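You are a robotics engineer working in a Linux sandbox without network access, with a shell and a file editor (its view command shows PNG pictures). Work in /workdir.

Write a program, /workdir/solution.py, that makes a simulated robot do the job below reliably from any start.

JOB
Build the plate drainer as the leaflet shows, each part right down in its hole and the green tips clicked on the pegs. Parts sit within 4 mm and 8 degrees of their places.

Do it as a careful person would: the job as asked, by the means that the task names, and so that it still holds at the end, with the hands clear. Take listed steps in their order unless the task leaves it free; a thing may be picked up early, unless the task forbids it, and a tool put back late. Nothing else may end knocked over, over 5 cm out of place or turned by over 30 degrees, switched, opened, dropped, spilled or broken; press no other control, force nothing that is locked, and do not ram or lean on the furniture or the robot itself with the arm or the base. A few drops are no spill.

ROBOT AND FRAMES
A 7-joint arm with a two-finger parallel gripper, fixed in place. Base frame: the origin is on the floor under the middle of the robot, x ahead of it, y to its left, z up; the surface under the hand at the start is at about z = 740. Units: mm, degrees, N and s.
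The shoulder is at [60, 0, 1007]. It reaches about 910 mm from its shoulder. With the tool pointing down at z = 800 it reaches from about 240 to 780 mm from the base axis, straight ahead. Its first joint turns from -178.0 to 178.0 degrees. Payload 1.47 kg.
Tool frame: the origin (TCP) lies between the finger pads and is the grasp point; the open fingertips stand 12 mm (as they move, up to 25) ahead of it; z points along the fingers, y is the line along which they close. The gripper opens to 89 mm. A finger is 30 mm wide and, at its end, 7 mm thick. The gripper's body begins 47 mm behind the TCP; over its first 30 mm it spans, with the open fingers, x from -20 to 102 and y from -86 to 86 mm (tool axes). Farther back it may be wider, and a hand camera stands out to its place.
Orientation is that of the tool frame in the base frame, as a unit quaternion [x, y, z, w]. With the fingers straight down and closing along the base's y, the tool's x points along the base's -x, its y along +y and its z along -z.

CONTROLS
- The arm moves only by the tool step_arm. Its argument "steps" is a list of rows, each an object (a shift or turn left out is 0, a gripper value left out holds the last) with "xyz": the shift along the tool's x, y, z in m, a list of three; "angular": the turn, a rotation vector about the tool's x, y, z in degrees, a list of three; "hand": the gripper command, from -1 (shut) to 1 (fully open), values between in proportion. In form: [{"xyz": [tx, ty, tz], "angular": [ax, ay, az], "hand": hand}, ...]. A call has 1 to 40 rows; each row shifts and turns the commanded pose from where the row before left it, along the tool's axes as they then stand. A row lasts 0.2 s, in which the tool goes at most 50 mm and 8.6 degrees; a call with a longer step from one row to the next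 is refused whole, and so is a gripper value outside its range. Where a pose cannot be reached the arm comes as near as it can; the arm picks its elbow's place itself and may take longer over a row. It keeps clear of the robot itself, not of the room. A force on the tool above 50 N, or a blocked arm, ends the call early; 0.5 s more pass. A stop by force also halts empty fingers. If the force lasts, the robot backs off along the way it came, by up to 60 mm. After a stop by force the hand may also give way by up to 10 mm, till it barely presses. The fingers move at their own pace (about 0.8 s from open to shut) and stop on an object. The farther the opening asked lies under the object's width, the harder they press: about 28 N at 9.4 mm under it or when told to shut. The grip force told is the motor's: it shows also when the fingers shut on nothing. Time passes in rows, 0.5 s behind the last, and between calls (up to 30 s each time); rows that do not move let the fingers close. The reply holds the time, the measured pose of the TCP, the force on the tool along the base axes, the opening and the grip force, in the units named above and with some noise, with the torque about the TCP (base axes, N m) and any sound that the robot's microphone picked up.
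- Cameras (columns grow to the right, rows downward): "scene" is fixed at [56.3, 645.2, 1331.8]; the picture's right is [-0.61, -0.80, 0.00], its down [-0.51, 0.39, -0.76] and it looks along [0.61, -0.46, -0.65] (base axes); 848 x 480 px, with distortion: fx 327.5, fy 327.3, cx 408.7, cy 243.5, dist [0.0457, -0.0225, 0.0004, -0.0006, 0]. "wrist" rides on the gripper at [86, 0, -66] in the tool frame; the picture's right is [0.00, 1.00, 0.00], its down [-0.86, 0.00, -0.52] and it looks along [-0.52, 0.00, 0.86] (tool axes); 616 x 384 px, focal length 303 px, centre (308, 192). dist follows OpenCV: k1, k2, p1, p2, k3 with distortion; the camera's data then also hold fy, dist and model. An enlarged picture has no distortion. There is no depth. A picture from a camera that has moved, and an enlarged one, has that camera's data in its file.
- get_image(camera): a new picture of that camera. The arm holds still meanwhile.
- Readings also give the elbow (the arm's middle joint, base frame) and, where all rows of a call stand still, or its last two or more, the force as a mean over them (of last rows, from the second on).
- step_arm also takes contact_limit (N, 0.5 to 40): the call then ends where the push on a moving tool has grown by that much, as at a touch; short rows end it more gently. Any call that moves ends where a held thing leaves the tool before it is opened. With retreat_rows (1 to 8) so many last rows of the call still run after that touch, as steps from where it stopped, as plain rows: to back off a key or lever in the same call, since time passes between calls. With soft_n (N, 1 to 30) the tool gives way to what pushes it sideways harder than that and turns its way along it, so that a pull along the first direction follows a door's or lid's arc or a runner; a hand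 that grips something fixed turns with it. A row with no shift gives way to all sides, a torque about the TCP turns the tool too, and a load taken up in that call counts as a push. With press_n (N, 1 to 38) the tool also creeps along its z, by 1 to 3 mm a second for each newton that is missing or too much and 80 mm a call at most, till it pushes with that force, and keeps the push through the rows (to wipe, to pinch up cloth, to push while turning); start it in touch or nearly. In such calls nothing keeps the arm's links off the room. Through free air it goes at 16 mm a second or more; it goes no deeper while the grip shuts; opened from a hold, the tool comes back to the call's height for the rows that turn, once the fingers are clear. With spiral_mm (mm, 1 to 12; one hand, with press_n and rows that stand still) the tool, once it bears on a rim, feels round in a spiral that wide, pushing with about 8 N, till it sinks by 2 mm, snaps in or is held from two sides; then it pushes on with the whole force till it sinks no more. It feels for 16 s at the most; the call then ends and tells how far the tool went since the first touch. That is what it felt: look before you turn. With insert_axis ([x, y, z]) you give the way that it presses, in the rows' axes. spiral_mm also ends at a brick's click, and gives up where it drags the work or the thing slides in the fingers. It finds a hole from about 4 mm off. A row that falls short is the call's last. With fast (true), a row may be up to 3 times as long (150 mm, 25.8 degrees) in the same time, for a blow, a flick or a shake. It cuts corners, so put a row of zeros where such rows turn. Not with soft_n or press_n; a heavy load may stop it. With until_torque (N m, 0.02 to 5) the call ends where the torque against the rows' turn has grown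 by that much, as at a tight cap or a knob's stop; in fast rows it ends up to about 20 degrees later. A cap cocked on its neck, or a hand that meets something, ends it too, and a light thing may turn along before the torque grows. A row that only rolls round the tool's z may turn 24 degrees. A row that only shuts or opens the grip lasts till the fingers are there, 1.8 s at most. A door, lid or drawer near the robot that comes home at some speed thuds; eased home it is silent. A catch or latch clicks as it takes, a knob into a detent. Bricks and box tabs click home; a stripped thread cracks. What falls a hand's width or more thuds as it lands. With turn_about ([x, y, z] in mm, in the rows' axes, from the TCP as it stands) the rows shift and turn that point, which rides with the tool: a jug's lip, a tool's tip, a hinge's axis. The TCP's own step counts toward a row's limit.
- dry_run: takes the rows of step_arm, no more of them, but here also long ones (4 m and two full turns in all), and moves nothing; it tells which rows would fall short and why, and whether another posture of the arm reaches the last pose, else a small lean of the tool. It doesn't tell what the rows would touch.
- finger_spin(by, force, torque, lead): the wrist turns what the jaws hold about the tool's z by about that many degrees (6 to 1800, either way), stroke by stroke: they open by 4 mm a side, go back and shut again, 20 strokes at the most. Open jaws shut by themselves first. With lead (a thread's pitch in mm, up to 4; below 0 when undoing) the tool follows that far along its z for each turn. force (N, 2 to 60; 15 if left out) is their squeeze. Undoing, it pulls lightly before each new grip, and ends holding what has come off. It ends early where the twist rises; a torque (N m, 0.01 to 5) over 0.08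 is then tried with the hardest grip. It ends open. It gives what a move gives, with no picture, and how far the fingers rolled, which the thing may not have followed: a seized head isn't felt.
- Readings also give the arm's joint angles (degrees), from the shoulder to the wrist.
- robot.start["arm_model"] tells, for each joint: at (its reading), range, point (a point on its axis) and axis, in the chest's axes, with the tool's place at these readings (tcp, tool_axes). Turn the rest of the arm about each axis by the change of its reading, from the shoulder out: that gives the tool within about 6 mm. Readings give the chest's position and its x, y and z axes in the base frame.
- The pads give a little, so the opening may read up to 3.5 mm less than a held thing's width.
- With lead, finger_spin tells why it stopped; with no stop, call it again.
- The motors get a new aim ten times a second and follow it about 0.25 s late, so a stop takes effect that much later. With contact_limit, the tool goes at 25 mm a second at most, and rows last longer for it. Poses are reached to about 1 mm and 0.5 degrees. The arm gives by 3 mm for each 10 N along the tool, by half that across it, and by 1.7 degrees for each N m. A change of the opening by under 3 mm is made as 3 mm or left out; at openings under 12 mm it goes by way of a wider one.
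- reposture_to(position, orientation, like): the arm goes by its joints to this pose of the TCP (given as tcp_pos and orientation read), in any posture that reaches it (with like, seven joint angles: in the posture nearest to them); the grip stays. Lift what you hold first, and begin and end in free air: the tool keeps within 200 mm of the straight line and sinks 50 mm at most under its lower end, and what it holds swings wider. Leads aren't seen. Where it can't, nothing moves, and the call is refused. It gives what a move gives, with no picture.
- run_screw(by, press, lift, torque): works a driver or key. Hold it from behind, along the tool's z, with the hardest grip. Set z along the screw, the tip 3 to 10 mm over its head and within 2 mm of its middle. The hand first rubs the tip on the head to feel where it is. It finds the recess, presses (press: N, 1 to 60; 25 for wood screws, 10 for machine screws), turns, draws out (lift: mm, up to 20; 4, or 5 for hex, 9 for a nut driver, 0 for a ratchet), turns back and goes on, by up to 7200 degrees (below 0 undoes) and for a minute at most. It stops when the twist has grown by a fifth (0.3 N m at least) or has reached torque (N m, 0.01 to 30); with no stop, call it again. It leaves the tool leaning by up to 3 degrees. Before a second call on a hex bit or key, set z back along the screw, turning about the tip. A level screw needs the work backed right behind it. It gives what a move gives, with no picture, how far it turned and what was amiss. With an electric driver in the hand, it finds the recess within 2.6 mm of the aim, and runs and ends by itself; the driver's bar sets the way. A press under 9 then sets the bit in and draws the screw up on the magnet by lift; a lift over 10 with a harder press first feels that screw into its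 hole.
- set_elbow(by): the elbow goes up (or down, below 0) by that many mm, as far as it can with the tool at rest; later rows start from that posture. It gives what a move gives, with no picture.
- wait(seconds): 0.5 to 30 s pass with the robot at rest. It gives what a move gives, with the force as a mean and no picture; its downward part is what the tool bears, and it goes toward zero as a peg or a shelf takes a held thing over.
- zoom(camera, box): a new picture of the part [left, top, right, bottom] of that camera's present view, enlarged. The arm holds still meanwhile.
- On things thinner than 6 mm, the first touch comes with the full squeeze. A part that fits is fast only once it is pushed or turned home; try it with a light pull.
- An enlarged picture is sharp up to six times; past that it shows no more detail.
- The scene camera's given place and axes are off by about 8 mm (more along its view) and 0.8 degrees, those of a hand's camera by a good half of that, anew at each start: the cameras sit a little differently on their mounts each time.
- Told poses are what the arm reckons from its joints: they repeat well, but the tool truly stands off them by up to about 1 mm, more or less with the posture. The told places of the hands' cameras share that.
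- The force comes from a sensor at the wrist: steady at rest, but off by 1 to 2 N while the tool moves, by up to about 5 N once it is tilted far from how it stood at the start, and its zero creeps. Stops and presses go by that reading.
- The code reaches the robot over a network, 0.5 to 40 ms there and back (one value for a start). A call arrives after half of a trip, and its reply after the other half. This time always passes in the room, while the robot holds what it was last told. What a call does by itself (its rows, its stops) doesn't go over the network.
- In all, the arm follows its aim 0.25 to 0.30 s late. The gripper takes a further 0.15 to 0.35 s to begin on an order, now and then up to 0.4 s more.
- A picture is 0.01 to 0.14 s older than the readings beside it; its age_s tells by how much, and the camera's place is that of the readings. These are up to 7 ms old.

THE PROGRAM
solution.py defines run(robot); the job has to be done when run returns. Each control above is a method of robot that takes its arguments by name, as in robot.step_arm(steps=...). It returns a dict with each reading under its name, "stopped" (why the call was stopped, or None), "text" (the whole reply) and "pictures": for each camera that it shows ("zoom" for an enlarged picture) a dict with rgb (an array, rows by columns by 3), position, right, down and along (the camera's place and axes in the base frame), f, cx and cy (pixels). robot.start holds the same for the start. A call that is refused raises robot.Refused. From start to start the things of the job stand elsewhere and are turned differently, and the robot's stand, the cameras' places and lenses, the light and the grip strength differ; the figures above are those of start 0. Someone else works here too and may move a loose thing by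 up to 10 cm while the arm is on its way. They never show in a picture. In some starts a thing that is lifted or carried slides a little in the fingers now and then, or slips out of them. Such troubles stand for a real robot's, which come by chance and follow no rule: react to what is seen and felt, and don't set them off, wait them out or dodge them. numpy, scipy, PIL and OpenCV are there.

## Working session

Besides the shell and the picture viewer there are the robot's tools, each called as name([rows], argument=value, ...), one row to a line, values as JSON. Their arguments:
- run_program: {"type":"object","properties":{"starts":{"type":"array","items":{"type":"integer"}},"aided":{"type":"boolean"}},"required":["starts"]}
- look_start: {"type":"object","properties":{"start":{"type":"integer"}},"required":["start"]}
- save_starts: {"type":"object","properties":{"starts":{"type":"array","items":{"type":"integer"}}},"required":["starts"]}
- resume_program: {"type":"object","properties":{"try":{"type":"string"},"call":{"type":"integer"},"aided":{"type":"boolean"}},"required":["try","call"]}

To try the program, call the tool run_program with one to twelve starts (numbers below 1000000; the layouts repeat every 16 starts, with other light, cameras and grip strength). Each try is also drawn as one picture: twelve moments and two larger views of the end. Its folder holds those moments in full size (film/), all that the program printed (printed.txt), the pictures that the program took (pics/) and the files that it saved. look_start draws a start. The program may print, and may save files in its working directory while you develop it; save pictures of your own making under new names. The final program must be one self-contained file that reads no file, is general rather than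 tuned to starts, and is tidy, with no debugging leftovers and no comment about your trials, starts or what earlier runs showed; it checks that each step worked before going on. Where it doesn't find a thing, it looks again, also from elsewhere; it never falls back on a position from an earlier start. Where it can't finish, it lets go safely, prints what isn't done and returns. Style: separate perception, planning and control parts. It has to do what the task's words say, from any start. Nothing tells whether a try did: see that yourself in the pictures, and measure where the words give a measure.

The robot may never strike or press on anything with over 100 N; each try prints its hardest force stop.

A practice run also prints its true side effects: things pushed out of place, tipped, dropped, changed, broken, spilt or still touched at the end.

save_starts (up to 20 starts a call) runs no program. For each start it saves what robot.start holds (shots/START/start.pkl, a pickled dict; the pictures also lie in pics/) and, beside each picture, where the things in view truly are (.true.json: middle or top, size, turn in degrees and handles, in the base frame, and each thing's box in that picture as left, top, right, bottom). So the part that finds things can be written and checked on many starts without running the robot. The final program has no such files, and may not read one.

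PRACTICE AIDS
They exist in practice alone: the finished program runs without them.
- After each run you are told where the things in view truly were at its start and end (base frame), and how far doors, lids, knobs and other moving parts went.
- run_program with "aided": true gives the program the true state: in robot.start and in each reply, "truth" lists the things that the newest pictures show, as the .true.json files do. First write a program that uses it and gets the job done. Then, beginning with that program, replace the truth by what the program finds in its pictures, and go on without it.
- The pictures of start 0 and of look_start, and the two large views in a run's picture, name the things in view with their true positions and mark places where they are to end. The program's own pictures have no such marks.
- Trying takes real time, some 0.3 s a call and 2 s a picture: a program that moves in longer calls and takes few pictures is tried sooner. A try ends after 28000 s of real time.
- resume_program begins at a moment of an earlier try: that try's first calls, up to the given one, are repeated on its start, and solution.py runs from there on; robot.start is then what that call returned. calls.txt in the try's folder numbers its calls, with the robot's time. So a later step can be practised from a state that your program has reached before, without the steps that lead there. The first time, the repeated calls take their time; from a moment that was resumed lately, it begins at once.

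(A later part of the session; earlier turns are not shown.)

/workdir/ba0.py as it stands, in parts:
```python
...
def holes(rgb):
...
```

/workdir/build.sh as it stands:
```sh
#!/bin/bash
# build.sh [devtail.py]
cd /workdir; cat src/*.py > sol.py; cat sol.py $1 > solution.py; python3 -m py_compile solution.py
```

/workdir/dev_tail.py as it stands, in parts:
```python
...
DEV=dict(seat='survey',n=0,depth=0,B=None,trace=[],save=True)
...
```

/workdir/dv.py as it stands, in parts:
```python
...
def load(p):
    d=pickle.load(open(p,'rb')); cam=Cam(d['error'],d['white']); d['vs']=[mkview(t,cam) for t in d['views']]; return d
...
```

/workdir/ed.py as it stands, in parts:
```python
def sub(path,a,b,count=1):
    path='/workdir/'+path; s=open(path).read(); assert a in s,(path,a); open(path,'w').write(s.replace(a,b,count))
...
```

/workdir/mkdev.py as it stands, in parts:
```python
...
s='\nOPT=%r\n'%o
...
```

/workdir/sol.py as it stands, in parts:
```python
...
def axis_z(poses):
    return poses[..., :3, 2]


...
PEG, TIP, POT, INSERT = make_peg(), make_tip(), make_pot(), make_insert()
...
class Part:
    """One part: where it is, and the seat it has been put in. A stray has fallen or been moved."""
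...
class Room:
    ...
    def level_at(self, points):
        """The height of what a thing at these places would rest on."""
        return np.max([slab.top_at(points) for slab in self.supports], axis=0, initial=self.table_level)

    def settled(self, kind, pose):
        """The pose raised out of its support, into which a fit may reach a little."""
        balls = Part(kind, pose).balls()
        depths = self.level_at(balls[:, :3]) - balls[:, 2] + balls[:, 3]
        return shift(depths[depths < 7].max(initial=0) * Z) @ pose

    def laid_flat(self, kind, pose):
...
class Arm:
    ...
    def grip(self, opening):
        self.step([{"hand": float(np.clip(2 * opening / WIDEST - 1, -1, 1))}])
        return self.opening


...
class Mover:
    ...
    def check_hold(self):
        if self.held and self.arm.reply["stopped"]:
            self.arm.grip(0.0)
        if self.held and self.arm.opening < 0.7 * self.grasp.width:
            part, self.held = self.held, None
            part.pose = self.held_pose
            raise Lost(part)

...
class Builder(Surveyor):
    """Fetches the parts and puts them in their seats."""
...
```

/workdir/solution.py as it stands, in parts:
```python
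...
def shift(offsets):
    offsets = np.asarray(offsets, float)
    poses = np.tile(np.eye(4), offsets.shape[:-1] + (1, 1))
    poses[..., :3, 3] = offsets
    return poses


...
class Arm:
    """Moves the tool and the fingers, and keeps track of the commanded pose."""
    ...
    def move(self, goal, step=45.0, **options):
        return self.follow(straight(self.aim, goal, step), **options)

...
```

View /workdir/tmp/m228.png

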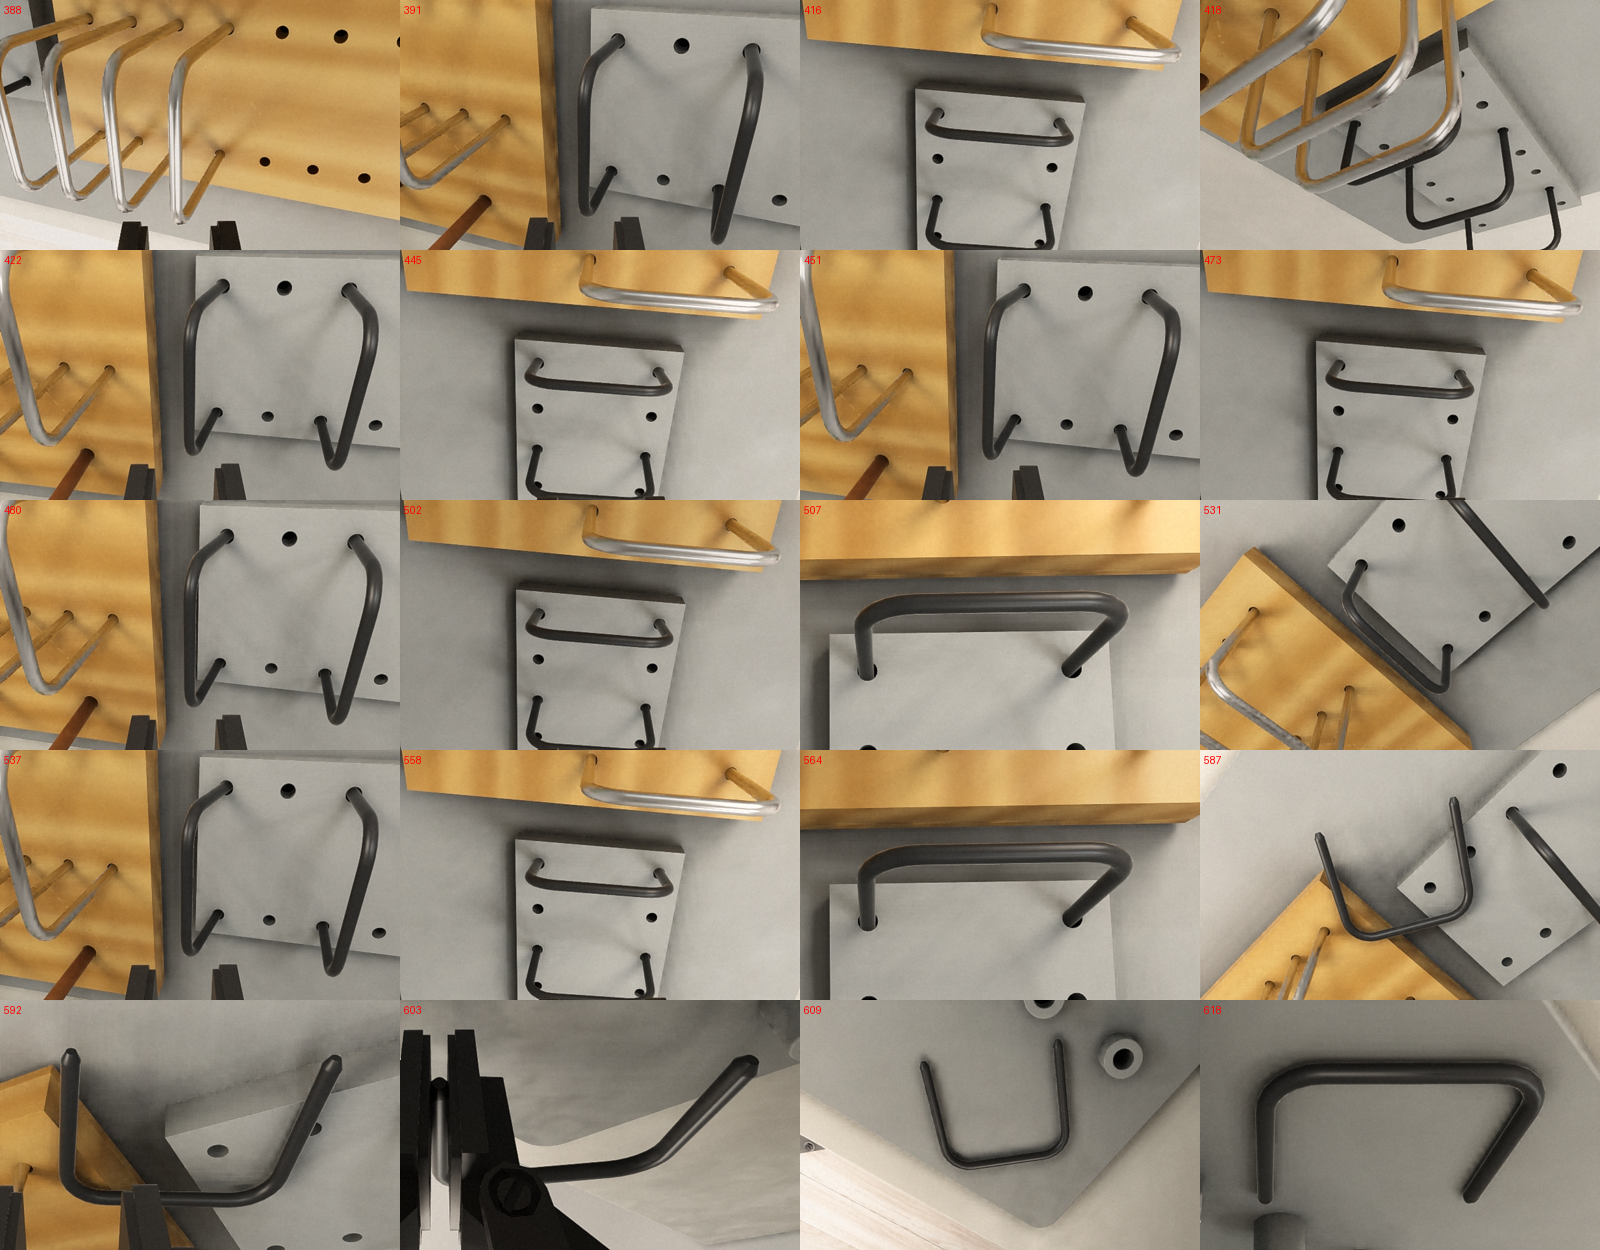

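```bash
cd /workdir && ./build.sh && cat >> solution.py <<'EOF'


def run(robot):
    np.set_printoptions(precision=1, suppress=True, linewidth=170)
    arm = Arm(robot)
    def show(tag):
        r = arm.reply; print(tag, r['t'], r['stopped'], r['tcp_pos'], r['wrist_force'], r['width'], r['gripper_force'], r.get('heard'))
    show('gripped'); print(arm.pose)
    for i in range(12):
        arm.move(shift(3 * Z) @ arm.aim); show(i)
EOF
```

```text
(no output)
```

resume_program(try="057_start228", call=380, aided=true)

```text
start 228: the program ran to its end; ended at 590 s after 12 calls; force stops 0; side effects: none; picture: runs/058_start228/film.png
truly, at the start (base frame, mm): tall plate hoop middle [93.0, 671.0, 804.0], turned -45.0 degrees; tall plate hoop middle [140.0, 624.0, 804.0], turned -45.0 degrees; tall plate hoop middle [163.0, 601.0, 804.0], turned -45.0 degrees; tall plate hoop middle [210.0, 554.0, 804.0], turned -45.0 degrees; low saucer hoop middle [119.0, 645.0, 788.0], turned -45.0 degrees; low saucer hoop middle [189.0, 575.0, 788.0], turned -45.0 degrees; low saucer hoop middle [235.0, 528.0, 788.0], turned -45.0 degrees; glass peg middle [513.0, 187.0, 807.0], turned -45.0 degrees; glass peg middle [552.0, 148.0, 807.0], turned -45.0 degrees; glass peg middle [592.0, 108.0, 807.0], turned -45.0 degrees; glass peg middle [631.0, 69.0, 807.0], turned -45.0 degrees; cutlery pot middle [592.0, 261.0, 797.0], turned 106.0 degrees; pot drain insert middle [720.0, 246.0, 809.0], turned -57.0 degrees; peg tip middle [398.0, 101.0, 751.0], turned 157.0 degrees; peg tip middle [499.0, 107.0, 761.0], turned -98.0 degrees; peg tip middle [501.0, -4.0, 749.0], turned -53.0 degrees
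truly, at the end (base frame, mm): tall plate hoop middle [326.0, 396.0, 812.0], turned -45.0 degrees; tall plate hoop middle [304.0, 417.0, 812.0], turned -45.0 degrees; tall plate hoop middle [283.0, 439.0, 812.0], turned -45.0 degrees; tall plate hoop middle [262.0, 460.0, 812.0], turned -45.0 degrees; low saucer hoop middle [119.0, 645.0, 788.0], turned -45.0 degrees; low saucer hoop middle [189.0, 575.0, 788.0], turned -45.0 degrees; low saucer hoop middle [239.0, 525.0, 788.0], turned -45.0 degrees; glass peg middle [356.0, 518.0, 815.0], turned 2.0 degrees; glass peg middle [412.0, 462.0, 815.0], turned 100.0 degrees; glass peg middle [469.0, 405.0, 815.0], turned -2.0 degrees; glass peg middle [526.0, 348.0, 815.0], turned 119.0 degrees; cutlery pot middle [592.0, 261.0, 797.0], turned 106.0 degrees; pot drain insert middle [720.0, 246.0, 809.0], turned -57.0 degrees; peg tip middle [356.0, 518.0, 872.0], turned -90.0 degrees; peg tip middle [412.0, 462.0, 872.0], turned 47.0 degrees; peg tip middle [526.0, 348.0, 872.0], turned -164.0 degrees
gripped 580.8 None [236.6, 522.9, 847.1] [0.3, 1.2, 1.6] 0.0 19.5 None
[[ -0.7  -0.7   0.2 236.6]
 [ -0.7   0.7  -0.2 522.9]
 [ -0.   -0.2  -1.  847.1]
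 [  0.    0.    0.    1. ]]
0 581.5 None [236.5, 522.4, 849.4] [0.3, 1.0, -0.6] 0.0 19.5 None
1 582.2 None [236.6, 522.7, 853.3] [0.0, 0.8, -0.8] 0.0 19.2 None
2 583.0 None [236.5, 522.4, 856.2] [-0.1, 0.8, -0.8] 0.0 19.1 None
3 583.7 None [235.9, 523.0, 858.9] [-0.1, 0.8, -0.6] 0.0 19.7 None
4 584.4 None [235.7, 522.7, 861.9] [0.3, 1.0, -0.8] 0.0 19.6 None
5 585.3 None [235.9, 522.3, 864.6] [0.3, 1.2, -0.8] 0.0 19.2 None
6 586.8 None [236.6, 521.8, 867.2] [0.1, 1.3, -0.7] 0.0 19.2 None
7 587.5 None [236.0, 522.9, 869.8] [0.2, 0.7, -0.8] 0.0 19.2 None
8 588.2 None [236.1, 522.4, 873.2] [0.1, 1.0, -0.9] 0.0 19.7 None
9 589.0 None [236.0, 522.5, 876.7] [0.2, 1.0, -0.6] 0.0 19.5 None
10 589.7 None [236.1, 522.3, 879.5] [0.4, 0.8, -0.7] 0.0 19.6 None
11 590.4 None [236.1, 522.5, 881.9] [0.3, 0.9, -0.7] 0.0 19.9 None
```

```bash
cd /workdir && cat src/60_job.py; python3 - <<'EOF'
import pickle
T=pickle.load(open('runs/056_start212/trace.pkl','rb'))
for n,seat,k,r in [t for t in T if t[1]=='hoop 5'][:7]: print(n,r['tcp_pos'],r['width'])
EOF
```

```text
# =============================================================================
# The job
# =============================================================================

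TOUCH, FEEL, FIRM_FEEL, DRAG = 6.0, 4.0, 7.0, 10.0
PUSHES, CLICK_PUSHES, FINGERTIP_PUSHES = (8.0, 14.0), (14.0, 17.0, 20.0), (16.0, 22.0, 28.0, 34.0)
PROUD, SLIGHT_LEAN = 2.4, 1.0
# How far to the side of a mouth a part is tried; before each group of tries there is a new look.
PECKS = [[(0, 0)], [(0, 0)] * 2] + [circle(radius, 0, 3)[:, :2] for radius in (0.7, 1.3, -1.3)]
# Where to look for parts, in the board's frame: the mat's ends, then the rest of the table.
AREAS = [(-10, -320), (-10, 310), (200, -380), (-60, 0), (200, 380), (0, -560), (0, 560)]


class Surveyor(Mover):
    """Carries the camera about and keeps the room's picture up to date."""

    def __init__(self, robot):
        super().__init__(robot)
        self.start = robot.start
        self.camera = Camera(robot, self.arm)

    def look_from_round(self, target, distance, count, margin=None, axis=None):
        """Pictures of the target from so many sides; with an axis, the first looks along it as nearly as it can."""
        views = []
        for _ in range(count):
            tool = self.room.viewpoint(self.arm.aim, target, distance, self.arm.opening,
                                       [origin(view.pose) for view in views], None if views else axis)
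            if tool is not None and self.try_travel(tool):
                views.append(self.camera.look_at(target[None], margin) if margin else self.camera.look())
        return views

    def find_board(self):
        room, level = self.room, TABLE_GUESS + MAT_THICKNESS + BOARD_THICKNESS
        # Until the table has been seen, the hand stays above anything that may stand on it.
        room.fixtures = [Slab(shift((0, 0, level)), (-3000, -3000, -50), (3000, 3000, 110))]
        self.arm.grip(12.0)
        seen = recognise_board(self.camera.whole, level)
        hints = [spot for name in ("wrist", "scene") for spot in wood_centres(self.start["pictures"][name], level)]
        hints += [place(shift(self.kinematics.shoulder * (1, 1, 0)) @ turn(Z, bearing), (470, 0, level))
                  for bearing in (0, 40, 80, 120, -40, -80, -120)]
        while seen is None and hints:
            spot = hints.pop(0)
            if length((spot - self.kinematics.shoulder)[:2]) < 750:
                for view in self.look_from_round(spot, 380, 1):
                    seen = recognise_board(view, level)
        if seen is None:
            raise Trouble("the board was not found")
        board, side, sightings = seen[0], np.sign(self.kinematics.twist(self.arm.aim)), []
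        for twist, tilt, distance in ((120, 0, 350), (75, 25, 450), (25, -12, 340), (-15, 20, 260), (-70, 5, 400),
                                      (-20, 0, 380), (20, 15, 300), (50, 0, 400)):
            tool = looking_at(origin(board), distance, self.kinematics.bearing(board) + side * twist, tilt)
            if len(sightings) < 5 and np.isfinite(room.costs(tool[None, None], 12.0)[0]) and self.try_travel(tool):
                view = self.camera.look()
                seen = recognise_board(view, level)
                sightings += [(view, *seen[1:])] if seen else []
        if len(sightings) < 3:
            raise Trouble("the board's holes show in too few pictures")
        views = [sighting[0] for sighting in sightings]
        self.camera.white = white_of(views)
        room.board = calibrate(sightings, board, self.camera)
        for view in views:
            view.forget()
        return views

    def map_table(self, views):
        """Enters the table, the mat, the board and the leaflet's stand in the room."""
        room, board = self.room, self.room.board
        room.table_level = board[2, 3] - BOARD_THICKNESS - MAT_THICKNESS
        mat = Slab(find_mat(views, board).pose, (*-MAT_HALF, -MAT_THICKNESS), (*MAT_HALF, 0))
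        room.supports = [mat, BoardSlab(board)]
        room.fixtures += [Slab(board, (left, near, -50), (3000, far, 3000)) for left, near, far in
                          ((WORK_HIGH[0], -3000, 3000), (-3000, -3000, WORK_LOW[1]), (-3000, WORK_HIGH[1], 3000))]
        leaflet = find_leaflet(views, board)
        if leaflet.quality > GOOD_FIT:
            room.fixtures.append(Slab(leaflet.pose, (-LEAFLET_HALF - 5, -10, -150),
                                      (LEAFLET_HALF + 5, LEAFLET_HEIGHT + 5, 5)))
        else:
            room.fixtures.append(Slab(board, (BOARD_HALF[0] + 45, -250, -50), (500, 250, 260)))

    def missing(self, kind):
        return KIT[kind] - sum(part.kind is kind for part in self.room.parts)

    def is_new(self, fit, least=GOOD_FIT):
        spot = place(inverse(self.room.board) @ fit.pose, fit.kind.middle)[:2]
        return (fit.quality > least and fit.views >= 2 and (spot > WORK_LOW).all() and (spot < WORK_HIGH).all()
                and not self.room.is_taken(fit.kind, fit.pose))

    def spot_parts(self, kind, views, centre, radius, step, in_holder=False):
        """Fits of a kind that stand or lie round the centre, the best first."""
        room = self.room
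        spots = room.spots(centre, radius, step * (2 if kind is POT else 1))
        square = heading(room.board[:3, 0]) + np.array([0, 90])
        mat = room.table_level + MAT_THICKNESS
        feet = np.minimum(spots, (np.inf, np.inf, mat)) if kind in HELD_UPRIGHT else spots
        guesses = resting_poses(kind, views, feet, kind.standing, [0] if kind.round else square)
        floor = mat + HOLDER_HEIGHT if in_holder else None
        if in_holder and not kind.round:
            return find_racked_hoops(views, guesses, floor)
        if not in_holder:
            guesses = np.r_[guesses, resting_poses(kind, views, spots, kind.lying, np.arange(0, 360, 15))]
        return discover(kind, views, guesses, step / (1 if kind is POT else 2), 2 * self.missing(kind) + 2, floor)

    def unexplained(self, views, but=None):
        """The pictures without the other parts and the seams on the table, which all look like wire."""
        balls = np.vstack([self.room.balls(but)] + [slab.seam() for slab in self.room.supports])
        return [view.without(balls) for view in views]

    def spot_strays(self, kind, views, centre, radius):
        """Fits of a kind that lie any way at all round the centre, as after a fall; the best first."""
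        if len(views) < 2:
            return []
        low, high = centre - radius - 60, centre + radius + 60
        low[2], high[2] = self.room.table_level - 6, self.room.table_level + 160
        if kind.wire:
            self.follow_leans(views, centre, radius + 80)
            views = self.unexplained(views)
            guesses = askew_poses(kind, views, low, high)[:40]
            return fit_wires(kind, views, guesses) if len(guesses) else []
        fits = self.spot_parts(kind, views, centre, radius, 6.0)
        if len(kind.shank):
            guesses = askew_poses(kind, [view.without(self.room.balls()) for view in views], low, high)
            fits += discover(kind, views, guesses, 3.5, 4, askew=True)
        if kind is TIP:
            fits += discover(kind, views, self.room.perches(), 2.5, 4, askew=True)
        return sorted(fits, key=lambda fit: -fit.quality)

    def follow_leans(self, views, centre, radius, but=None):
        """Hoops have play in their holes: notes how those round the centre lean now."""
        for part in self.room.parts:
            if part is not but and part.in_holder and part.kind.wire and length((part.middle - centre)[:2]) < radius:
                fit = fit_in_holder(part.kind, views, part.pose)
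                part.pose = fit.pose if fit.quality > GOOD_FIT + 0.1 else part.pose

    def survey(self):
        room = self.room
        self.map_table(self.find_board())
        seen = {}
        for kind in (PEG, INSERT, POT, TIP, LOW_HOOP):
            for area in AREAS if kind.round else AREAS[1::-1] + AREAS[2:]:
                if self.missing(kind):
                    centre = place(room.board, (*area, 0))
                    if area not in seen:
                        seen[area] = self.look_from_round(centre, 380, 3)
                    radius = 300 if kind.round else 170
                    for fit in self.spot_parts(kind, seen[area], centre, radius, 6.0, kind in HELD_UPRIGHT):
                        if self.missing(fit.kind) and (self.is_new(fit) or not kind.round):
                            room.parts.append(Part(fit.kind, fit.pose))
        # Now that it is known what stands on the table, the hand may go down between.
        del room.fixtures[0]
        for part in room.parts:
            if part.in_holder and part.kind is PEG:
                foot = shift(origin(part.pose)) @ turn(Z, heading(room.board[:3, 0]))
                room.fixtures.append(Slab(foot, (-11, -11, 0), (11, 11, HOLDER_HEIGHT)))
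        racked = np.array([part.pose for part in room.parts if part.in_holder and not part.kind.round])
        if len(racked):
            middle = (*origin(racked).mean(0)[:2], room.table_level + MAT_THICKNESS)
            rack = shift(middle) @ turn(Z, heading(racked[:, :3, 0].mean(0)))
            room.supports.append(Slab(rack, (*-RACK_HALF, 0), (*RACK_HALF, HOLDER_HEIGHT)))

    def hunt(self, kind, near):
        """Looks for a missing part, first near the place where its foot was and then all over the table."""
        room, near = self.room, np.array([*near[:2], self.room.board[2, 3]])
        centres = [near] + sorted(place(room.board, [(*area, 0) for area in AREAS]), key=lambda c: length(c - near))
        for index, centre in enumerate(centres):
            views, seen = self.look_from_round(centre, 380 if index else 340, 5 if kind.wire else 3), {}
            for fit in self.spot_strays(kind, views, centre, 220 if index else 170):
                part = Part(kind, with_foot_near(kind, fit.pose, near), stray=True)
                if (self.is_new(fit, FAIR_FIT) and len(seen) < 3 and max(seen.values(), default=0) < CLEAR_FIT
                        and all(length(part.middle - other.middle) > 15 for other in seen)):
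                    seen[part] = self.inspect(part, views)
            if max(seen.values(), default=0) > GOOD_FIT:
                room.parts.append(max(seen, key=seen.get))
                return

    def track_board(self, views):
        """Follows the board if the pictures show that it has been pushed; tells whether it has."""
        board = self.room.board
        fit, unmoved = find_board_again(views, board), refine(BOARD, views, board, (0.5, 0.5, 0.3, 0.01, 0.01, 0.1))
        pushed = fit.quality > max(GOOD_FIT, unmoved.quality + 0.1)
        if pushed:
            self.room.move_board(fit.pose)
        return pushed

    def relocate(self, part):
        self.room.parts.remove(part)
        self.track_board(self.look_from_round(origin(self.room.board), 400, 2))
        self.hunt(part.kind, origin(part.pose))

    def fit_fallen_hoop(self, part, views):
        kind, views = part.kind, self.unexplained(views, part)
        fit = fit_wires(kind, views, variants(part.pose, part.pose, (-5, 0, 5), (-5, 0, 5), (-10, 0, 10)))[0]
        flat = self.room.laid_flat(kind, fit.pose)
        return fit if flat is None else fit_wires(kind, views, flat[None], (1, 1, 0, 0, 0, 1))[0]

    def inspect(self, part, earlier=()):
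        """Looks closely from several sides at how a part lies; returns the quality of the fit."""
        kind = part.kind
        views = self.look_from_round(part.middle, 220 + kind.size, 4 if kind.wire and not earlier else 2,
                                     kind.size + 20, axis_z(part.pose) if kind.bore else None)
        if not views:
            return 0.0
        if kind.wire:
            fit = self.fit_fallen_hoop(part, views + list(earlier))
        else:
            fits = self.spot_parts(kind, views, part.middle, 12, 4.0)
            askew = best_fit(kind, views + list(earlier), part.pose[None], 2.5, (5, 5, 5, 8, 8, 8))
            askew = refine(kind, views, askew.pose, (1, 1, 1, 2, 2, 2))
            fit = fits[0] if fits and fits[0].quality > askew.quality - 0.05 else askew
        if is_reversed(kind, views, fit.pose):
            fit = refine(kind, views, fit.pose @ kind.inverted, (2, 2, 1, 2, 2, 2))
        part.pose = self.room.settled(kind, with_foot_near(kind, fit.pose, origin(part.pose)))
        part.seen_closely = True
        return fit.quality if fit.views else 0.0

    def confirm(self, part):
        """Takes a last look at a part from where the hand is, and at the hoops that lean beside it."""
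        views = [self.camera.look_at(part.balls()[:, :3], 20.0)]
        self.follow_leans(views, part.middle, 55, part)
        if part.kind.wire and not part.in_holder:
            fit = fit_wires(part.kind, self.unexplained(views, part), part.pose[None], (1, 1, 0, 0, 0, 0.5))[0]
        else:
            fit = (fit_in_holder if part.in_holder else fit_at_rest)(part.kind, views, part.pose)
        if fit.quality < FAIR_FIT or not fit.views:
            raise Lost(part)
        part.pose = fit.pose


348 [348.2, 374.6, 942.1] 18.0
349 [216.7, 548.6, 903.2] 18.0
351 [222.3, 542.2, 874.0] 18.0
352 [232.4, 532.1, 836.1] 18.0
353 [232.2, 532.1, 837.1] 6.0
354 [232.1, 532.3, 867.4] 5.5
355 [232.4, 531.3, 985.9] 5.5
```

```bash
cd /workdir && grep -n "settled" src/*.py; sed -n '/^def fit_in_holder/,/^def /p' src/30_perception.py; cat > tmp/e91.py <<'EOF'
from ed import *
sub(P,'''        """The pose raised out of its support, into which a fit may reach a little."""
        balls = Part(kind, pose).balls()
        depths = self.level_at(balls[:, :3]) - balls[:, 2] + balls[:, 3]
        return shift(depths[depths < 7].max(initial=0) * Z) @ pose
''','''        """The pose raised out of its support, into which a fit may reach a little; unless the part stands in holes."""
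        part = Part(kind, pose)
        balls = part.balls()
        depths = self.level_at(balls[:, :3]) - balls[:, 2] + balls[:, 3]
        return pose if part.in_holder else shift(depths[depths < 7].max(initial=0) * Z) @ pose
''')
EOF
PYTHONPATH=. python3 tmp/e91.py; cat > tmp/x_back.py <<'EOF'

DEV['skip']=[TIP]
_lift=Builder.lift_out
def _lift2(s):
    name=DEV['seat']
    if name in ('peg 2','hoop 1','hoop 4','hoop 5','hoop 7') and name not in DEV.setdefault('back',[]) and s.held.in_holder:
        DEV['back'].append(name)
        s.arm.move(shift(8*axis_z(s.held.pose))@s.arm.aim); s.arm.grip(s.grasp.opening)
        s.arm.move(shift(22*axis_z(s.held.pose))@s.arm.aim); s.arm.move(shift(20*Z)@s.arm.aim); print('DROP',name); s.arm.grip(0.0); s.check_hold()
    return _lift(s)
Builder.lift_out=_lift2
EOF
python3 mkdev.py upto=hoop7 extra=tmp/x_back.py; awk 'length>120' sol.py | wc -l
```

```text
src/40_planning.py:179:    def settled(self, kind, pose):
src/60_job.py:211:        part.pose = self.room.settled(kind, with_foot_near(kind, fit.pose, origin(part.pose)))
def fit_in_holder(kind, views, pose):
    """Fits a part that stands in a holder at about that pose; a hoop has room to lean there."""
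    frame, near = pose @ shift(HOLDER_HEIGHT / 2 * Z), span(-4, 4, 2)
    leans, spread = ([0], (4, 4, 0.4, 0.7, 0.7, 0.01)) if kind.round else (span(-12, 12, 1.5), (2, 2, 0.5, 4, 0.7, 1))
    return best_fit(kind, views, variants(pose, frame, near, near, about_x=leans), 1.5, spread,
                    origin(pose)[2] + HOLDER_HEIGHT, frame)


def fit_in_seat(kind, views, home, pivot, floor, rise):
0
```

run_program(starts=[228,225])

```text
start 228: the program ran to its end; ended at 1683 s after 789 calls; force stops 0; side effects: none; picture: runs/059_start228/film.png
truly, at the start (base frame, mm): tall plate hoop middle [93.0, 671.0, 804.0], turned -45.0 degrees; tall plate hoop middle [140.0, 624.0, 804.0], turned -45.0 degrees; tall plate hoop middle [163.0, 601.0, 804.0], turned -45.0 degrees; tall plate hoop middle [210.0, 554.0, 804.0], turned -45.0 degrees; low saucer hoop middle [119.0, 645.0, 788.0], turned -45.0 degrees; low saucer hoop middle [189.0, 575.0, 788.0], turned -45.0 degrees; low saucer hoop middle [235.0, 528.0, 788.0], turned -45.0 degrees; glass peg middle [513.0, 187.0, 807.0], turned -45.0 degrees; glass peg middle [552.0, 148.0, 807.0], turned -45.0 degrees; glass peg middle [592.0, 108.0, 807.0], turned -45.0 degrees; glass peg middle [631.0, 69.0, 807.0], turned -45.0 degrees; cutlery pot middle [592.0, 261.0, 797.0], turned 106.0 degrees; pot drain insert middle [720.0, 246.0, 809.0], turned -57.0 degrees; peg tip middle [398.0, 101.0, 751.0], turned 157.0 degrees; peg tip middle [499.0, 107.0, 761.0], turned -98.0 degrees; peg tip middle [501.0, -4.0, 749.0], turned -53.0 degrees
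truly, at the end (base frame, mm): tall plate hoop middle [305.0, 417.0, 812.0], turned -45.0 degrees; tall plate hoop middle [283.0, 439.0, 812.0], turned -45.0 degrees; tall plate hoop middle [262.0, 460.0, 812.0], turned -45.0 degrees; tall plate hoop middle [218.0, 547.0, 804.0], turned -45.0 degrees; low saucer hoop middle [119.0, 645.0, 788.0], turned -45.0 degrees; low saucer hoop middle [189.0, 575.0, 788.0], turned -45.0 degrees; low saucer hoop middle [236.0, 528.0, 788.0], turned -45.0 degrees; glass peg middle [356.0, 519.0, 815.0], turned -9.0 degrees; glass peg middle [412.0, 462.0, 815.0], turned 20.0 degrees; glass peg middle [469.0, 406.0, 815.0], turned -3.0 degrees; glass peg middle [525.0, 348.0, 815.0], turned 120.0 degrees; cutlery pot middle [592.0, 261.0, 797.0], turned 106.0 degrees; pot drain insert middle [720.0, 246.0, 809.0], turned -57.0 degrees; peg tip middle [398.0, 101.0, 751.0], turned 157.0 degrees; peg tip middle [499.0, 108.0, 761.0], turned -98.0 degrees; peg tip middle [501.0, -4.0, 749.0], turned -53.0 degrees
Stopped: no tall hoop could be found. Not done: hoop 4, hoop 5, hoop 6, hoop 7, pot, insert.  hoop 4 {'relocate': 3, 'press 4 ': 8, 'check q': 22, 'DROP': 2, 'left the': 1}
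cpu 385 calls 789

start 225: the program ran to its end; ended at 746 s after 444 calls; force stops 0; side effects: none; picture: runs/059_start225/film.png
truly, at the start (base frame, mm): tall plate hoop middle [-13.0, 777.0, 804.0], turned -45.0 degrees; tall plate hoop middle [34.0, 730.0, 804.0], turned -45.0 degrees; tall plate hoop middle [57.0, 707.0, 804.0], turned -45.0 degrees; tall plate hoop middle [104.0, 660.0, 804.0], turned -45.0 degrees; low saucer hoop middle [13.0, 751.0, 788.0], turned -45.0 degrees; low saucer hoop middle [83.0, 681.0, 788.0], turned -45.0 degrees; low saucer hoop middle [129.0, 634.0, 788.0], turned -45.0 degrees; glass peg middle [407.0, 293.0, 807.0], turned -45.0 degrees; glass peg middle [446.0, 254.0, 807.0], turned -45.0 degrees; glass peg middle [486.0, 214.0, 807.0], turned -45.0 degrees; glass peg middle [525.0, 175.0, 807.0], turned -45.0 degrees; cutlery pot middle [607.0, 363.0, 797.0], turned 128.0 degrees; pot drain insert middle [547.0, 286.0, 809.0], turned -134.0 degrees; peg tip middle [273.0, 294.0, 761.0], turned 113.0 degrees; peg tip middle [349.0, 175.0, 761.0], turned -77.0 degrees; peg tip middle [457.0, 200.0, 761.0], turned -60.0 degrees
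truly, at the end (base frame, mm): tall plate hoop middle [219.0, 502.0, 812.0], turned -45.0 degrees; tall plate hoop middle [198.0, 523.0, 812.0], turned -45.0 degrees; tall plate hoop middle [177.0, 545.0, 812.0], turned -45.0 degrees; tall plate hoop middle [156.0, 566.0, 812.0], turned 135.0 degrees; low saucer hoop middle [284.0, 439.0, 796.0], turned -45.0 degrees; low saucer hoop middle [261.0, 461.0, 796.0], turned -45.0 degrees; low saucer hoop middle [240.0, 482.0, 796.0], turned 135.0 degrees; glass peg middle [250.0, 625.0, 815.0], turned 139.0 degrees; glass peg middle [306.0, 568.0, 815.0], turned 144.0 degrees; glass peg middle [363.0, 511.0, 815.0], turned 14.0 degrees; glass peg middle [420.0, 455.0, 815.0], turned 150.0 degrees; cutlery pot middle [607.0, 363.0, 797.0], turned 128.0 degrees; pot drain insert middle [547.0, 286.0, 809.0], turned -134.0 degrees; peg tip middle [273.0, 294.0, 761.0], turned 113.0 degrees; peg tip middle [349.0, 175.0, 761.0], turned -77.0 degrees; peg tip middle [458.0, 200.0, 761.0], turned -60.0 degrees
The plate drainer is built.  hoop 7 {'relocate': 5, 'press 4 ': 11, 'check q': 26, 'DROP': 5}
cpu 96 calls 444
```

```bash
cd /workdir; sed -n '/== hoop 1/,$p' runs/059_start228/log.txt | grep -vE 'press|check q|mouth q' | cut -c1-200 | head -70; echo; grep -A7 DROP runs/059_start225/log.txt | cut -c1-190; ls runs/059_start228 | grep -E 'hoop1' | head -40
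```

```text
== hoop 1 t 224.6 # 140
  plan 0.0 lean 24 twist -31 grasp 0 stop None cpu 0.1
  confirm q 0.84 moved [-0.24 -0.91 -0.25] tilt 5.1
DROP hoop 1
   ! check_hold Lost('the tall hoop was lost')
  relocate tall hoop [-10. 252.  78.]
  hunt tall hoop [-10. 248.  24.]
    strays 5 [(0.55, -10, 241, 30, 2, ''), (0.35, 94, 96, 5, 92, ''), (0.3, 94, 114, 4, 93, '')]
  inspect 0.51 [-10. 241.  30.] [ 0.   -0.02  1.  ] 
    strays 5 [(0.58, -9, 242, 29, 1, ''), (0.24, 37, 280, 25, 162, ''), (0.21, 51, 58, 57, 98, 'X')]
  inspect 0.56 [-10. 242.  27.] [ 0.02 -0.02  1.  ] 
  -> tall hoop [-10. 242.  27.] 2 missing 0 
  plan 0.0 lean 19 twist -29 grasp 0 stop None cpu 0.1
  confirm q 0.86 moved [-1.07 -1.08 -0.15] tilt 2.0
   #190 319.3 ['stopped in row 3: the held thing left the tool; the commanded pose is now the measured one'] [212.3, 549.6, 898.9] [-0.1, 1.1, -0.2] 0.0
   ! check_hold Lost('the tall hoop was lost')
  relocate tall hoop [-11. 240.  57.]
  hunt tall hoop [-12. 242.   3.]
    strays 5 [(0.53, -8, 237, 29, 7, ''), (0.28, 101, 102, -4, 89, 'X'), (0.25, 0, 217, 20, 83, 'X')]
  inspect 0.52 [ -8. 237.  29.] [-0.   -0.12  0.99] 
    strays 5 [(0.52, -7, 236, 28, 8, ''), (0.21, 54, 55, 55, 103, 'X'), (0.18, 33, 356, 15, 97, 'X')]
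  inspect 0.53 [ -7. 237.  30.] [ 0.   -0.16  0.99] 
    strays 5 [(0.55, -13, 242, -8, 85, ''), (0.53, -10, 225, 12, 86, ''), (0.53, -1, 252, 20, 18, '')]
  inspect 0.40 [ -9. 243.  -2.] [ 1.   -0.04  0.04] 
  inspect 0.38 [ -9. 224.  14.] [ 1.   -0.03  0.03] 
  inspect 0.49 [ -4. 245.  26.] [-0.06 -0.25  0.97] 
    strays 5 [(0.31, 225, 61, 46, 69, ''), (0.3, 292, 94, 44, 69, ''), (0.28, 240, 52, 30, 72, '')]
    strays 5 [(0.17, 64, 321, 9, 90, 'X'), (0.17, 37, 344, 7, 88, 'X'), (0.16, 56, 287, 13, 95, 'X')]
    strays 5 [(0.27, 118, -89, 5, 96, 'X'), (0.27, 114, -118, 7, 78, 'X'), (0.24, 98, -132, 63, 98, 'X')]
  reposture [91.4, -30.9, -63.6] -> [8.6, -9.6, -0.2]
    strays 5 [(0.38, 229, -138, 7, 114, ''), (0.35, 236, -120, 9, 73, ''), (0.28, 238, -109, 23, 170, '')]
    strays 5 [(0.1, 24, -265, 62, 83, 'X'), (0.1, 7, -283, 61, 94, 'X'), (0.08, 29, -277, 95, 136, 'X')]
  -> peg [68. 39. 39.] 1 missing 1 
  hunt tall hoop [  34. -436.  261.]
    strays 5 [(0.19, 86, -255, 52, 139, 'X'), (0.17, 117, -251, 28, 134, 'X'), (0.16, 104, -247, 39, 46, 'X')]
    strays 5 [(0.18, 183, -194, -5, 135, 'X'), (0.16, 189, -193, 10, 147, 'X'), (0.15, 165, -146, 11, 118, 'X')]
    strays 5 [(0.24, 134, -760, 4, 96, 'X'), (0.23, 55, -758, 3, 92, 'X'), (0.23, 79, -758, 3, 93, 'X')]
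    strays 5 [(0.37, 228, -142, 13, 113, ''), (0.33, 236, -120, 11, 72, ''), (0.3, 241, -107, 0, 9, '')]
    strays 5 [(0.34, -5, 230, 34, 163, ''), (0.32, 2, 258, 1, 35, 'X'), (0.28, -9, 242, 26, 160, '')]
    strays 5 [(0.54, -8, 236, 27, 8, ''), (0.19, 43, 285, 14, 90, 'X'), (0.16, -319, 316, 82, 102, 'X')]
  reposture [1.6, 34.2, 115.5] -> [94.0, -9.5, 1.1]
  inspect 0.54 [ -8. 236.  29.] [-0.02 -0.13  0.99] 
    strays 5 [(0.32, 241, 62, 46, 71, ''), (0.3, 246, 45, 32, 71, ''), (0.24, 255, 100, 52, 61, '')]
    strays 5 [(0.16, -5, 261, 41, 58, 'X'), (0.15, -11, 251, 79, 105, 'X'), (0.15, -18, 277, 86, 77, 'X')]
  plan 0.1 lean 15 twist -35 grasp 1 stop None cpu 0.3
  confirm q 0.82 moved [-0.68  0.09 -0.1 ] tilt 5.1
  inhand q 0.61 foot [ 20.59 -36.51  -1.7 ] rot [20.83 19.55 -0.21] w 6.1
  inhand q 0.63 foot [-26.55 -26.87  11.27] rot [ 14.5  -17.7   -4.62] w 6.1
  inhand q 0.66 foot [ 0.27 -0.18 -0.18] rot [ 0.   -0.16 -0.01] w 6.1
  inhand q 0.70 foot [ 8.37 -2.35 -1.09] rot [ 1.37  4.14 -0.22] w 5.8
  inhand q 0.77 foot [-2.62  0.91  0.47] rot [-0.58 -1.81 -0.13] w 5.8
  confirm q 0.86 moved [-0.07 -0.6  -0.09] tilt 2.5
== hoop 2 t 865.9 # 434
  hunt tall hoop [-40. 174. 166.]
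    strays 5 [(0.49, -8, 237, 31, 7, ''), (0.36, 103, 68, -5, 79, 'X'), (0.27, 105, 65, 20, 99, 'X')]
  inspect 0.49 [ -7. 236.  29.] [ 0.02 -0.14  0.99] 
    strays 5 [(0.55, -7, 237, 27, 8, ''), (0.14, 3, 10, 58, 85, 'X'), (0.13, -14, 46, 66, 91, 'X')]
  inspect 0.53 [ -7. 237.  27.] [-0.03 -0.13  0.99] 
    strays 5 [(0.33, -14, 257, 27, 25, 'X'), (0.3, 232, 39, 23, 133, ''), (0.26, 269, 8, 16, 64, 'X')]
    strays 5 [(0.3, 292, 95, 44, 68, ''), (0.29, 239, 49, 30, 72, ''), (0.25, 220, 63, 16, 85, '')]
    strays 5 [(0.15, 18, 254, 103, 127, 'X'), (0.14, 1, 264, 109, 127, 'X'), (0.14, 7, 268, 60, 87, 'X')]
    strays 5 [(0.27, 188, -194, 11, 158, ''), (0.25, 113, -104, 10, 81, 'X'), (0.25, 97, -131, 64, 100, 'X')]
    strays 5 [(0.31, 230, -128, 23, 171, 'X'), (0.29, 229, -135, 5, 115, 'X'), (0.28, 238, -120, 10, 71, 'X')]
    strays 5 [(0.09, 23, -263, 60, 85, 'X'), (0.09, 36, -282, 83, 123, 'X'), (0.09, 12, -286, 56, 94, 'X')]
  plan 0.1 lean 12 twist -38 grasp 1 stop None cpu 0.1
  confirm q 0.84 moved [-0.57 -0.11 -0.24] tilt 6.6
  inhand q 0.89 foot [0.31 0.64 0.01] rot [-0.68  0.03 -0.11] w 6.1
  confirm q 0.84 moved [-0.15 -0.06  0.02] tilt 1.8
== hoop 3 t 1144.9 # 559
  hunt tall hoop [-40.  85. 166.]

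DROP peg 2
   ! check_hold Lost('the peg was lost')
  relocate peg [ -53. -282.   81.]
  hunt peg [ -54. -282.   24.]
    strays 3 [(0.86, -53, -281, 47, 180, ''), (0.81, -53, -281, 32, 0, ''), (0.8, -54, -393, 32, 0, 'X')]
  inspect 0.78 [ -52. -281.   33.] [-0.01 -0.    1.  ] 
  -> peg [ -52. -281.   33.] 0 missing 0 
  plan 0.0 lean 0 twist -75 grasp 0 stop None cpu 0.3
--
DROP hoop 1
   ! check_hold Lost('the tall hoop was lost')
  relocate tall hoop [-11. 251.  78.]
  hunt tall hoop [-12. 247.  24.]
    strays 5 [(0.68, -11, 251, 28, 10, ''), (0.34, -8, 266, 18, 4, ''), (0.3, -1, 263, 36, 88, '')]
  inspect 0.69 [-11. 251.  29.] [0.04 0.16 0.99] 
  -> tall hoop [-11. 251.  29.] 10 missing 0 
  plan 1.4 lean 11 twist 137 grasp 0 stop None cpu 0.4
--
DROP hoop 4
   ! check_hold Lost('the tall hoop was lost')
  relocate tall hoop [-12. 420.  76.]
  hunt tall hoop [-12. 412.  23.]
    strays 5 [(0.79, -12, 417, 30, 7, ''), (0.44, 0, 427, 29, 9, ''), (0.32, -21, 438, 32, 89, 'X')]
  inspect 0.72 [-12. 417.  30.] [0.01 0.11 0.99] 
  -> tall hoop [-12. 417.  30.] 7 missing 0 
  plan 3.4 lean 32 twist -55 grasp 17 stop None cpu 1.9
--
DROP hoop 5
   ! check_hold Lost('the low hoop was lost')
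  relocate low hoop [-10. 213.  62.]
  hunt low hoop [-10. 212.  24.]
    strays 5 [(0.58, -9, 208, 14, 10, ''), (0.22, -1, 198, 4, 27, ''), (0.18, -5, 184, 74, 150, '')]
  inspect 0.57 [-10. 208.  14.] [ 0.06 -0.16  0.99] 
  -> low hoop [-10. 208.  14.] 10 missing 0 
  plan 1.7 lean 11 twist 143 grasp 1 stop None cpu 1.1
--
DROP hoop 7
   ! check_hold Lost('the low hoop was lost')
  relocate low hoop [-11. 376.  61.]
  hunt low hoop [-12. 376.  23.]
    strays 5 [(0.8, -11, 382, 12, 7, ''), (0.37, -13, 403, 15, 28, ''), (0.32, 39, 350, 5, 91, 'X')]
  inspect 0.76 [-11. 382.  12.] [0.02 0.14 0.99] 
  -> low hoop [-11. 382.  12.] 8 missing 0 
  plan 1.1 lean 18 twist -51 grasp 7 stop None cpu 0.4
o016_hoop1_pick.pkl
o016_hoop1_pick0.jpg
o017_hoop1_hunt.pkl
o017_hoop1_hunt0.jpg
o017_hoop1_hunt1.jpg
o017_hoop1_hunt2.jpg
o017_hoop1_hunt3.jpg
o017_hoop1_hunt4.jpg
o018_hoop1_inspect.pkl
o018_hoop1_inspect0.jpg
o018_hoop1_inspect1.jpg
o019_hoop1_hunt.pkl
o019_hoop1_hunt0.jpg
o019_hoop1_hunt1.jpg
o019_hoop1_hunt2.jpg
o019_hoop1_hunt3.jpg
o019_hoop1_hunt4.jpg
o020_hoop1_inspect.pkl
o020_hoop1_inspect0.jpg
o020_hoop1_inspect1.jpg
o021_hoop1_pick.pkl
o021_hoop1_pick0.jpg
o022_hoop1_hunt.pkl
o022_hoop1_hunt0.jpg
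o022_hoop1_hunt1.jpg
o022_hoop1_hunt2.jpg
o022_hoop1_hunt3.jpg
o022_hoop1_hunt4.jpg
o023_hoop1_inspect.pkl
o023_hoop1_inspect0.jpg
o023_hoop1_inspect1.jpg
o024_hoop1_hunt.pkl
o024_hoop1_hunt0.jpg
o024_hoop1_hunt1.jpg
o024_hoop1_hunt2.jpg
o024_hoop1_hunt3.jpg
o024_hoop1_hunt4.jpg
o025_hoop1_inspect.pkl
o025_hoop1_inspect0.jpg
o025_hoop1_inspect1.jpg
```

```bash
cd /workdir && sed -n '/^def askew_poses/,/^def /p;/^def fit_wires/,/^def /p;/^def find_racked_hoops/,/^def /p;/^def resting_poses/,/^def /p' src/30_perception.py; grep -n "^def \|^class " src/30_perception.py
```

```text
def fit_wires(kind, views, guesses, freedom=(1, 1, 1, 1, 1, 1)):
    """Fits a hoop's centre line from each guess, as shiny wire may show no clear edges; the best first."""
    poses = home_in(lambda trials, _: wire_shares(kind, views, trials), kind, guesses, 12.0, np.divide(freedom, 3),
                    tries=max(50, 400 // len(guesses)), shrink=0.85)
    shown = sum(wire_evidence(kind, view, poses)[0].sum(-1) > 0.15 * kind.wire.weight.sum() for view in views)
    fits = [Fit(kind, *values) for values in zip(poses, wire_shares(kind, views, poses), shown)]
    return sorted(fits, key=lambda fit: -fit.quality)


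def in_colour(kind, views, points, slack):
def resting_poses(kind, views, spots, stance, yaws):
    """The ways the part may rest at the spots, as far as its colour allows."""
    if kind.colour and len(spots):
        spots = spots[in_colour(kind, views, spots + place(stance, kind.middle), 4.0)]
    poses = (shift(spots)[:, None] @ turn(Z, yaws) @ stance).reshape(-1, 4, 4)
    if kind.colour and len(poses):
        poses = poses[in_colour(kind, views, place(poses, kind.marks), 4.0).all(1)]
    return poses


class Block:
    """A block of space. Each cell tells whether the pictures speak for a kind of part there (above 0) or against."""
    STEP = 3.0

    def __init__(self, kind, views, low, high):
        marks = [np.arange(a, b, self.STEP) for a, b in zip(low, high)]
        points, votes = lattice(*marks), 0.0
        for view in views:
            share = abs(view.wires(kind.finish)) if kind.wire else view.colour(kind.colour)
            votes = votes + view.sample((share - 0.4) * view.clear(), view.project(points)) / len(views)
        self.low, self.votes = low, votes.reshape([len(mark) for mark in marks]).astype(np.float32)
        self.votes[[0, -1]] = self.votes[:, [0, -1]] = self.votes[:, :, [0, 1, -1]] = -0.4
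        self.widened = (self.votes + maximum_filter(self.votes, 3)) / 2

    def support(self, points):
        """The mean vote for each set of points."""
        cells = np.clip(((points - self.low) / self.STEP + 0.5).astype(np.int32), 0, np.array(self.votes.shape) - 1)
        return self.widened[cells[..., 0], cells[..., 1], cells[..., 2]].mean(-1)

    def shanks(self, count):
        """Frames on the best supported short straight lines; z runs along them."""
        smooth = gaussian_filter(self.votes, 0.8)
        peaks = np.argwhere((smooth == maximum_filter(smooth, 3)) & (self.votes > 0.05))
        seeds = self.low + self.STEP * peaks[np.argsort(-smooth[tuple(peaks.T)])[:5 * count]]
        heights = (np.arange(400) + 0.5) / 400
        ways = place(turn(Z, np.arange(400) * 137.5), X) * np.sqrt(1 - heights ** 2)[:, None] + np.outer(heights, Z)
        lines = self.support(seeds[:, None, None] + ways[:, None] * span(-24, 24, 6)[:, None])
        best = np.argsort(-lines.max(1, initial=-1))[:count]
        return [shift(seeds[index]) @ turn(swing(Z, ways[lines[index].argmax()])) for index in best]


def askew_poses(kind, views, low, high):
def askew_poses(kind, views, low, high):
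    """The likeliest ways in which a part with a shank could lie anyhow within these bounds."""
    block, rolls = Block(kind, views, low, high), turn(Z, [0] if kind.round else np.arange(0, 360, 6))
    ways = (np.concatenate([rolls, rolls @ DOWN])[:, None] @ shift(-kind.shank)).reshape(-1, 4, 4)
    points = place(ways, kind.wire.point[::2] if kind.wire else np.outer(span(0, kind.height, 4), Z))
    found = []
    for shank in block.shanks(120):
        votes = block.support(place(shank, points))
        found += [(votes[index], shank @ ways[index]) for index in np.argsort(-votes)[:3]]
    return np.reshape([pose for _, pose in sorted(found, key=lambda pair: -pair[0])], (-1, 4, 4))


def discover(kind, views, guesses, blur, count, floor=None, askew=False):
def find_racked_hoops(views, guesses, floor):
    """Fits of the hoops in their rack. A clear one shows where the row runs; of the row's slots,
    those that look most like tall hoops hold these."""
    kinds, near = (TALL_HOOP, LOW_HOOP), (-3, 0, 3)
    count, rows = KIT[TALL_HOOP] + KIT[LOW_HOOP], []

    def run_totals(scores):
        return np.convolve(np.max(scores, 1), np.ones(count), "valid")

    def promise(slots):
        return run_totals([[agreement(kind, views, variants(slot, slot, near, near, about_x=span(-9, 9, 3)), 2.0,
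                                      floor).max() for kind in kinds] for slot in slots]).max()

    for anchor in discover(LOW_HOOP, views, guesses, 3.0, 3, floor):
        row = shift(origin(anchor.pose)) @ turn(Z, heading(anchor.pose[:3, 0]))
        rows.append(row @ shift(np.outer(np.arange(1 - count, count) * RACK_PITCH, Y)))
    if not rows:
        return []
    fits = [[fit_in_holder(kind, views, slot) for kind in kinds] for slot in max(rows, key=promise)]
    scores = np.array([[fit.quality * (fit.views >= 2) for fit in pair] for pair in fits])
    filled = run_totals(scores).argmax() + np.arange(count)
    tall_first = filled[np.argsort(scores[filled] @ (-1, 1))]
    if scores[filled].max(1).mean() < GOOD_FIT:
        return []
    return [fits[slot][rank >= KIT[TALL_HOOP]] for rank, slot in enumerate(tall_first)]


def find_board_again(views, board):
8:class View:
139:def slopes_of(image):
143:def colour_share(rgb, name):
155:def white_of(views):
164:def wood_centres(picture, level):
178:def hole_spots(view, level):
200:def recognise_board(view, level):
225:def calibrate(sightings, board, camera):
250:class Fit:
257:def agreement(kind, views, poses, blur, floor=None):
274:def match_edges(kind, view, pose, reach, floor):
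313:def colour_support(kind, views, pose, floor):
324:def refine(kind, views, pose, spread, frame=None, prior=None, floor=None, reaches=(3.0, 2.0, 1.2, 0.8)):
358:def home_in(rate, kind, poses, blur, freedom, frame=None, tries=160, shrink=0.75):
373:def best_fit(kind, views, guesses, blur, spread, floor=None, frame=None, prior=None, reaches=(2.0, 1.2, 0.8)):
381:def wire_evidence(kind, view, poses):
391:def wire_shares(kind, views, poses):
400:def fit_wires(kind, views, guesses, freedom=(1, 1, 1, 1, 1, 1)):
409:def in_colour(kind, views, points, slack):
421:def resting_poses(kind, views, spots, stance, yaws):
431:class Block:
462:def askew_poses(kind, views, low, high):
474:def discover(kind, views, guesses, blur, count, floor=None, askew=False):
495:def is_reversed(kind, views, pose):
508:def with_foot_near(kind, pose, spot):
514:def fit_at_rest(kind, views, pose):
521:def fit_in_holder(kind, views, pose):
529:def fit_in_seat(kind, views, home, pivot, floor, rise):
539:def fit_in_hand(kind, views, expected, pads, doubt, squeeze):
564:def find_racked_hoops(views, guesses, floor):
591:def find_board_again(views, board):
601:def find_mat(views, board):
606:def find_leaflet(views, board):
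```

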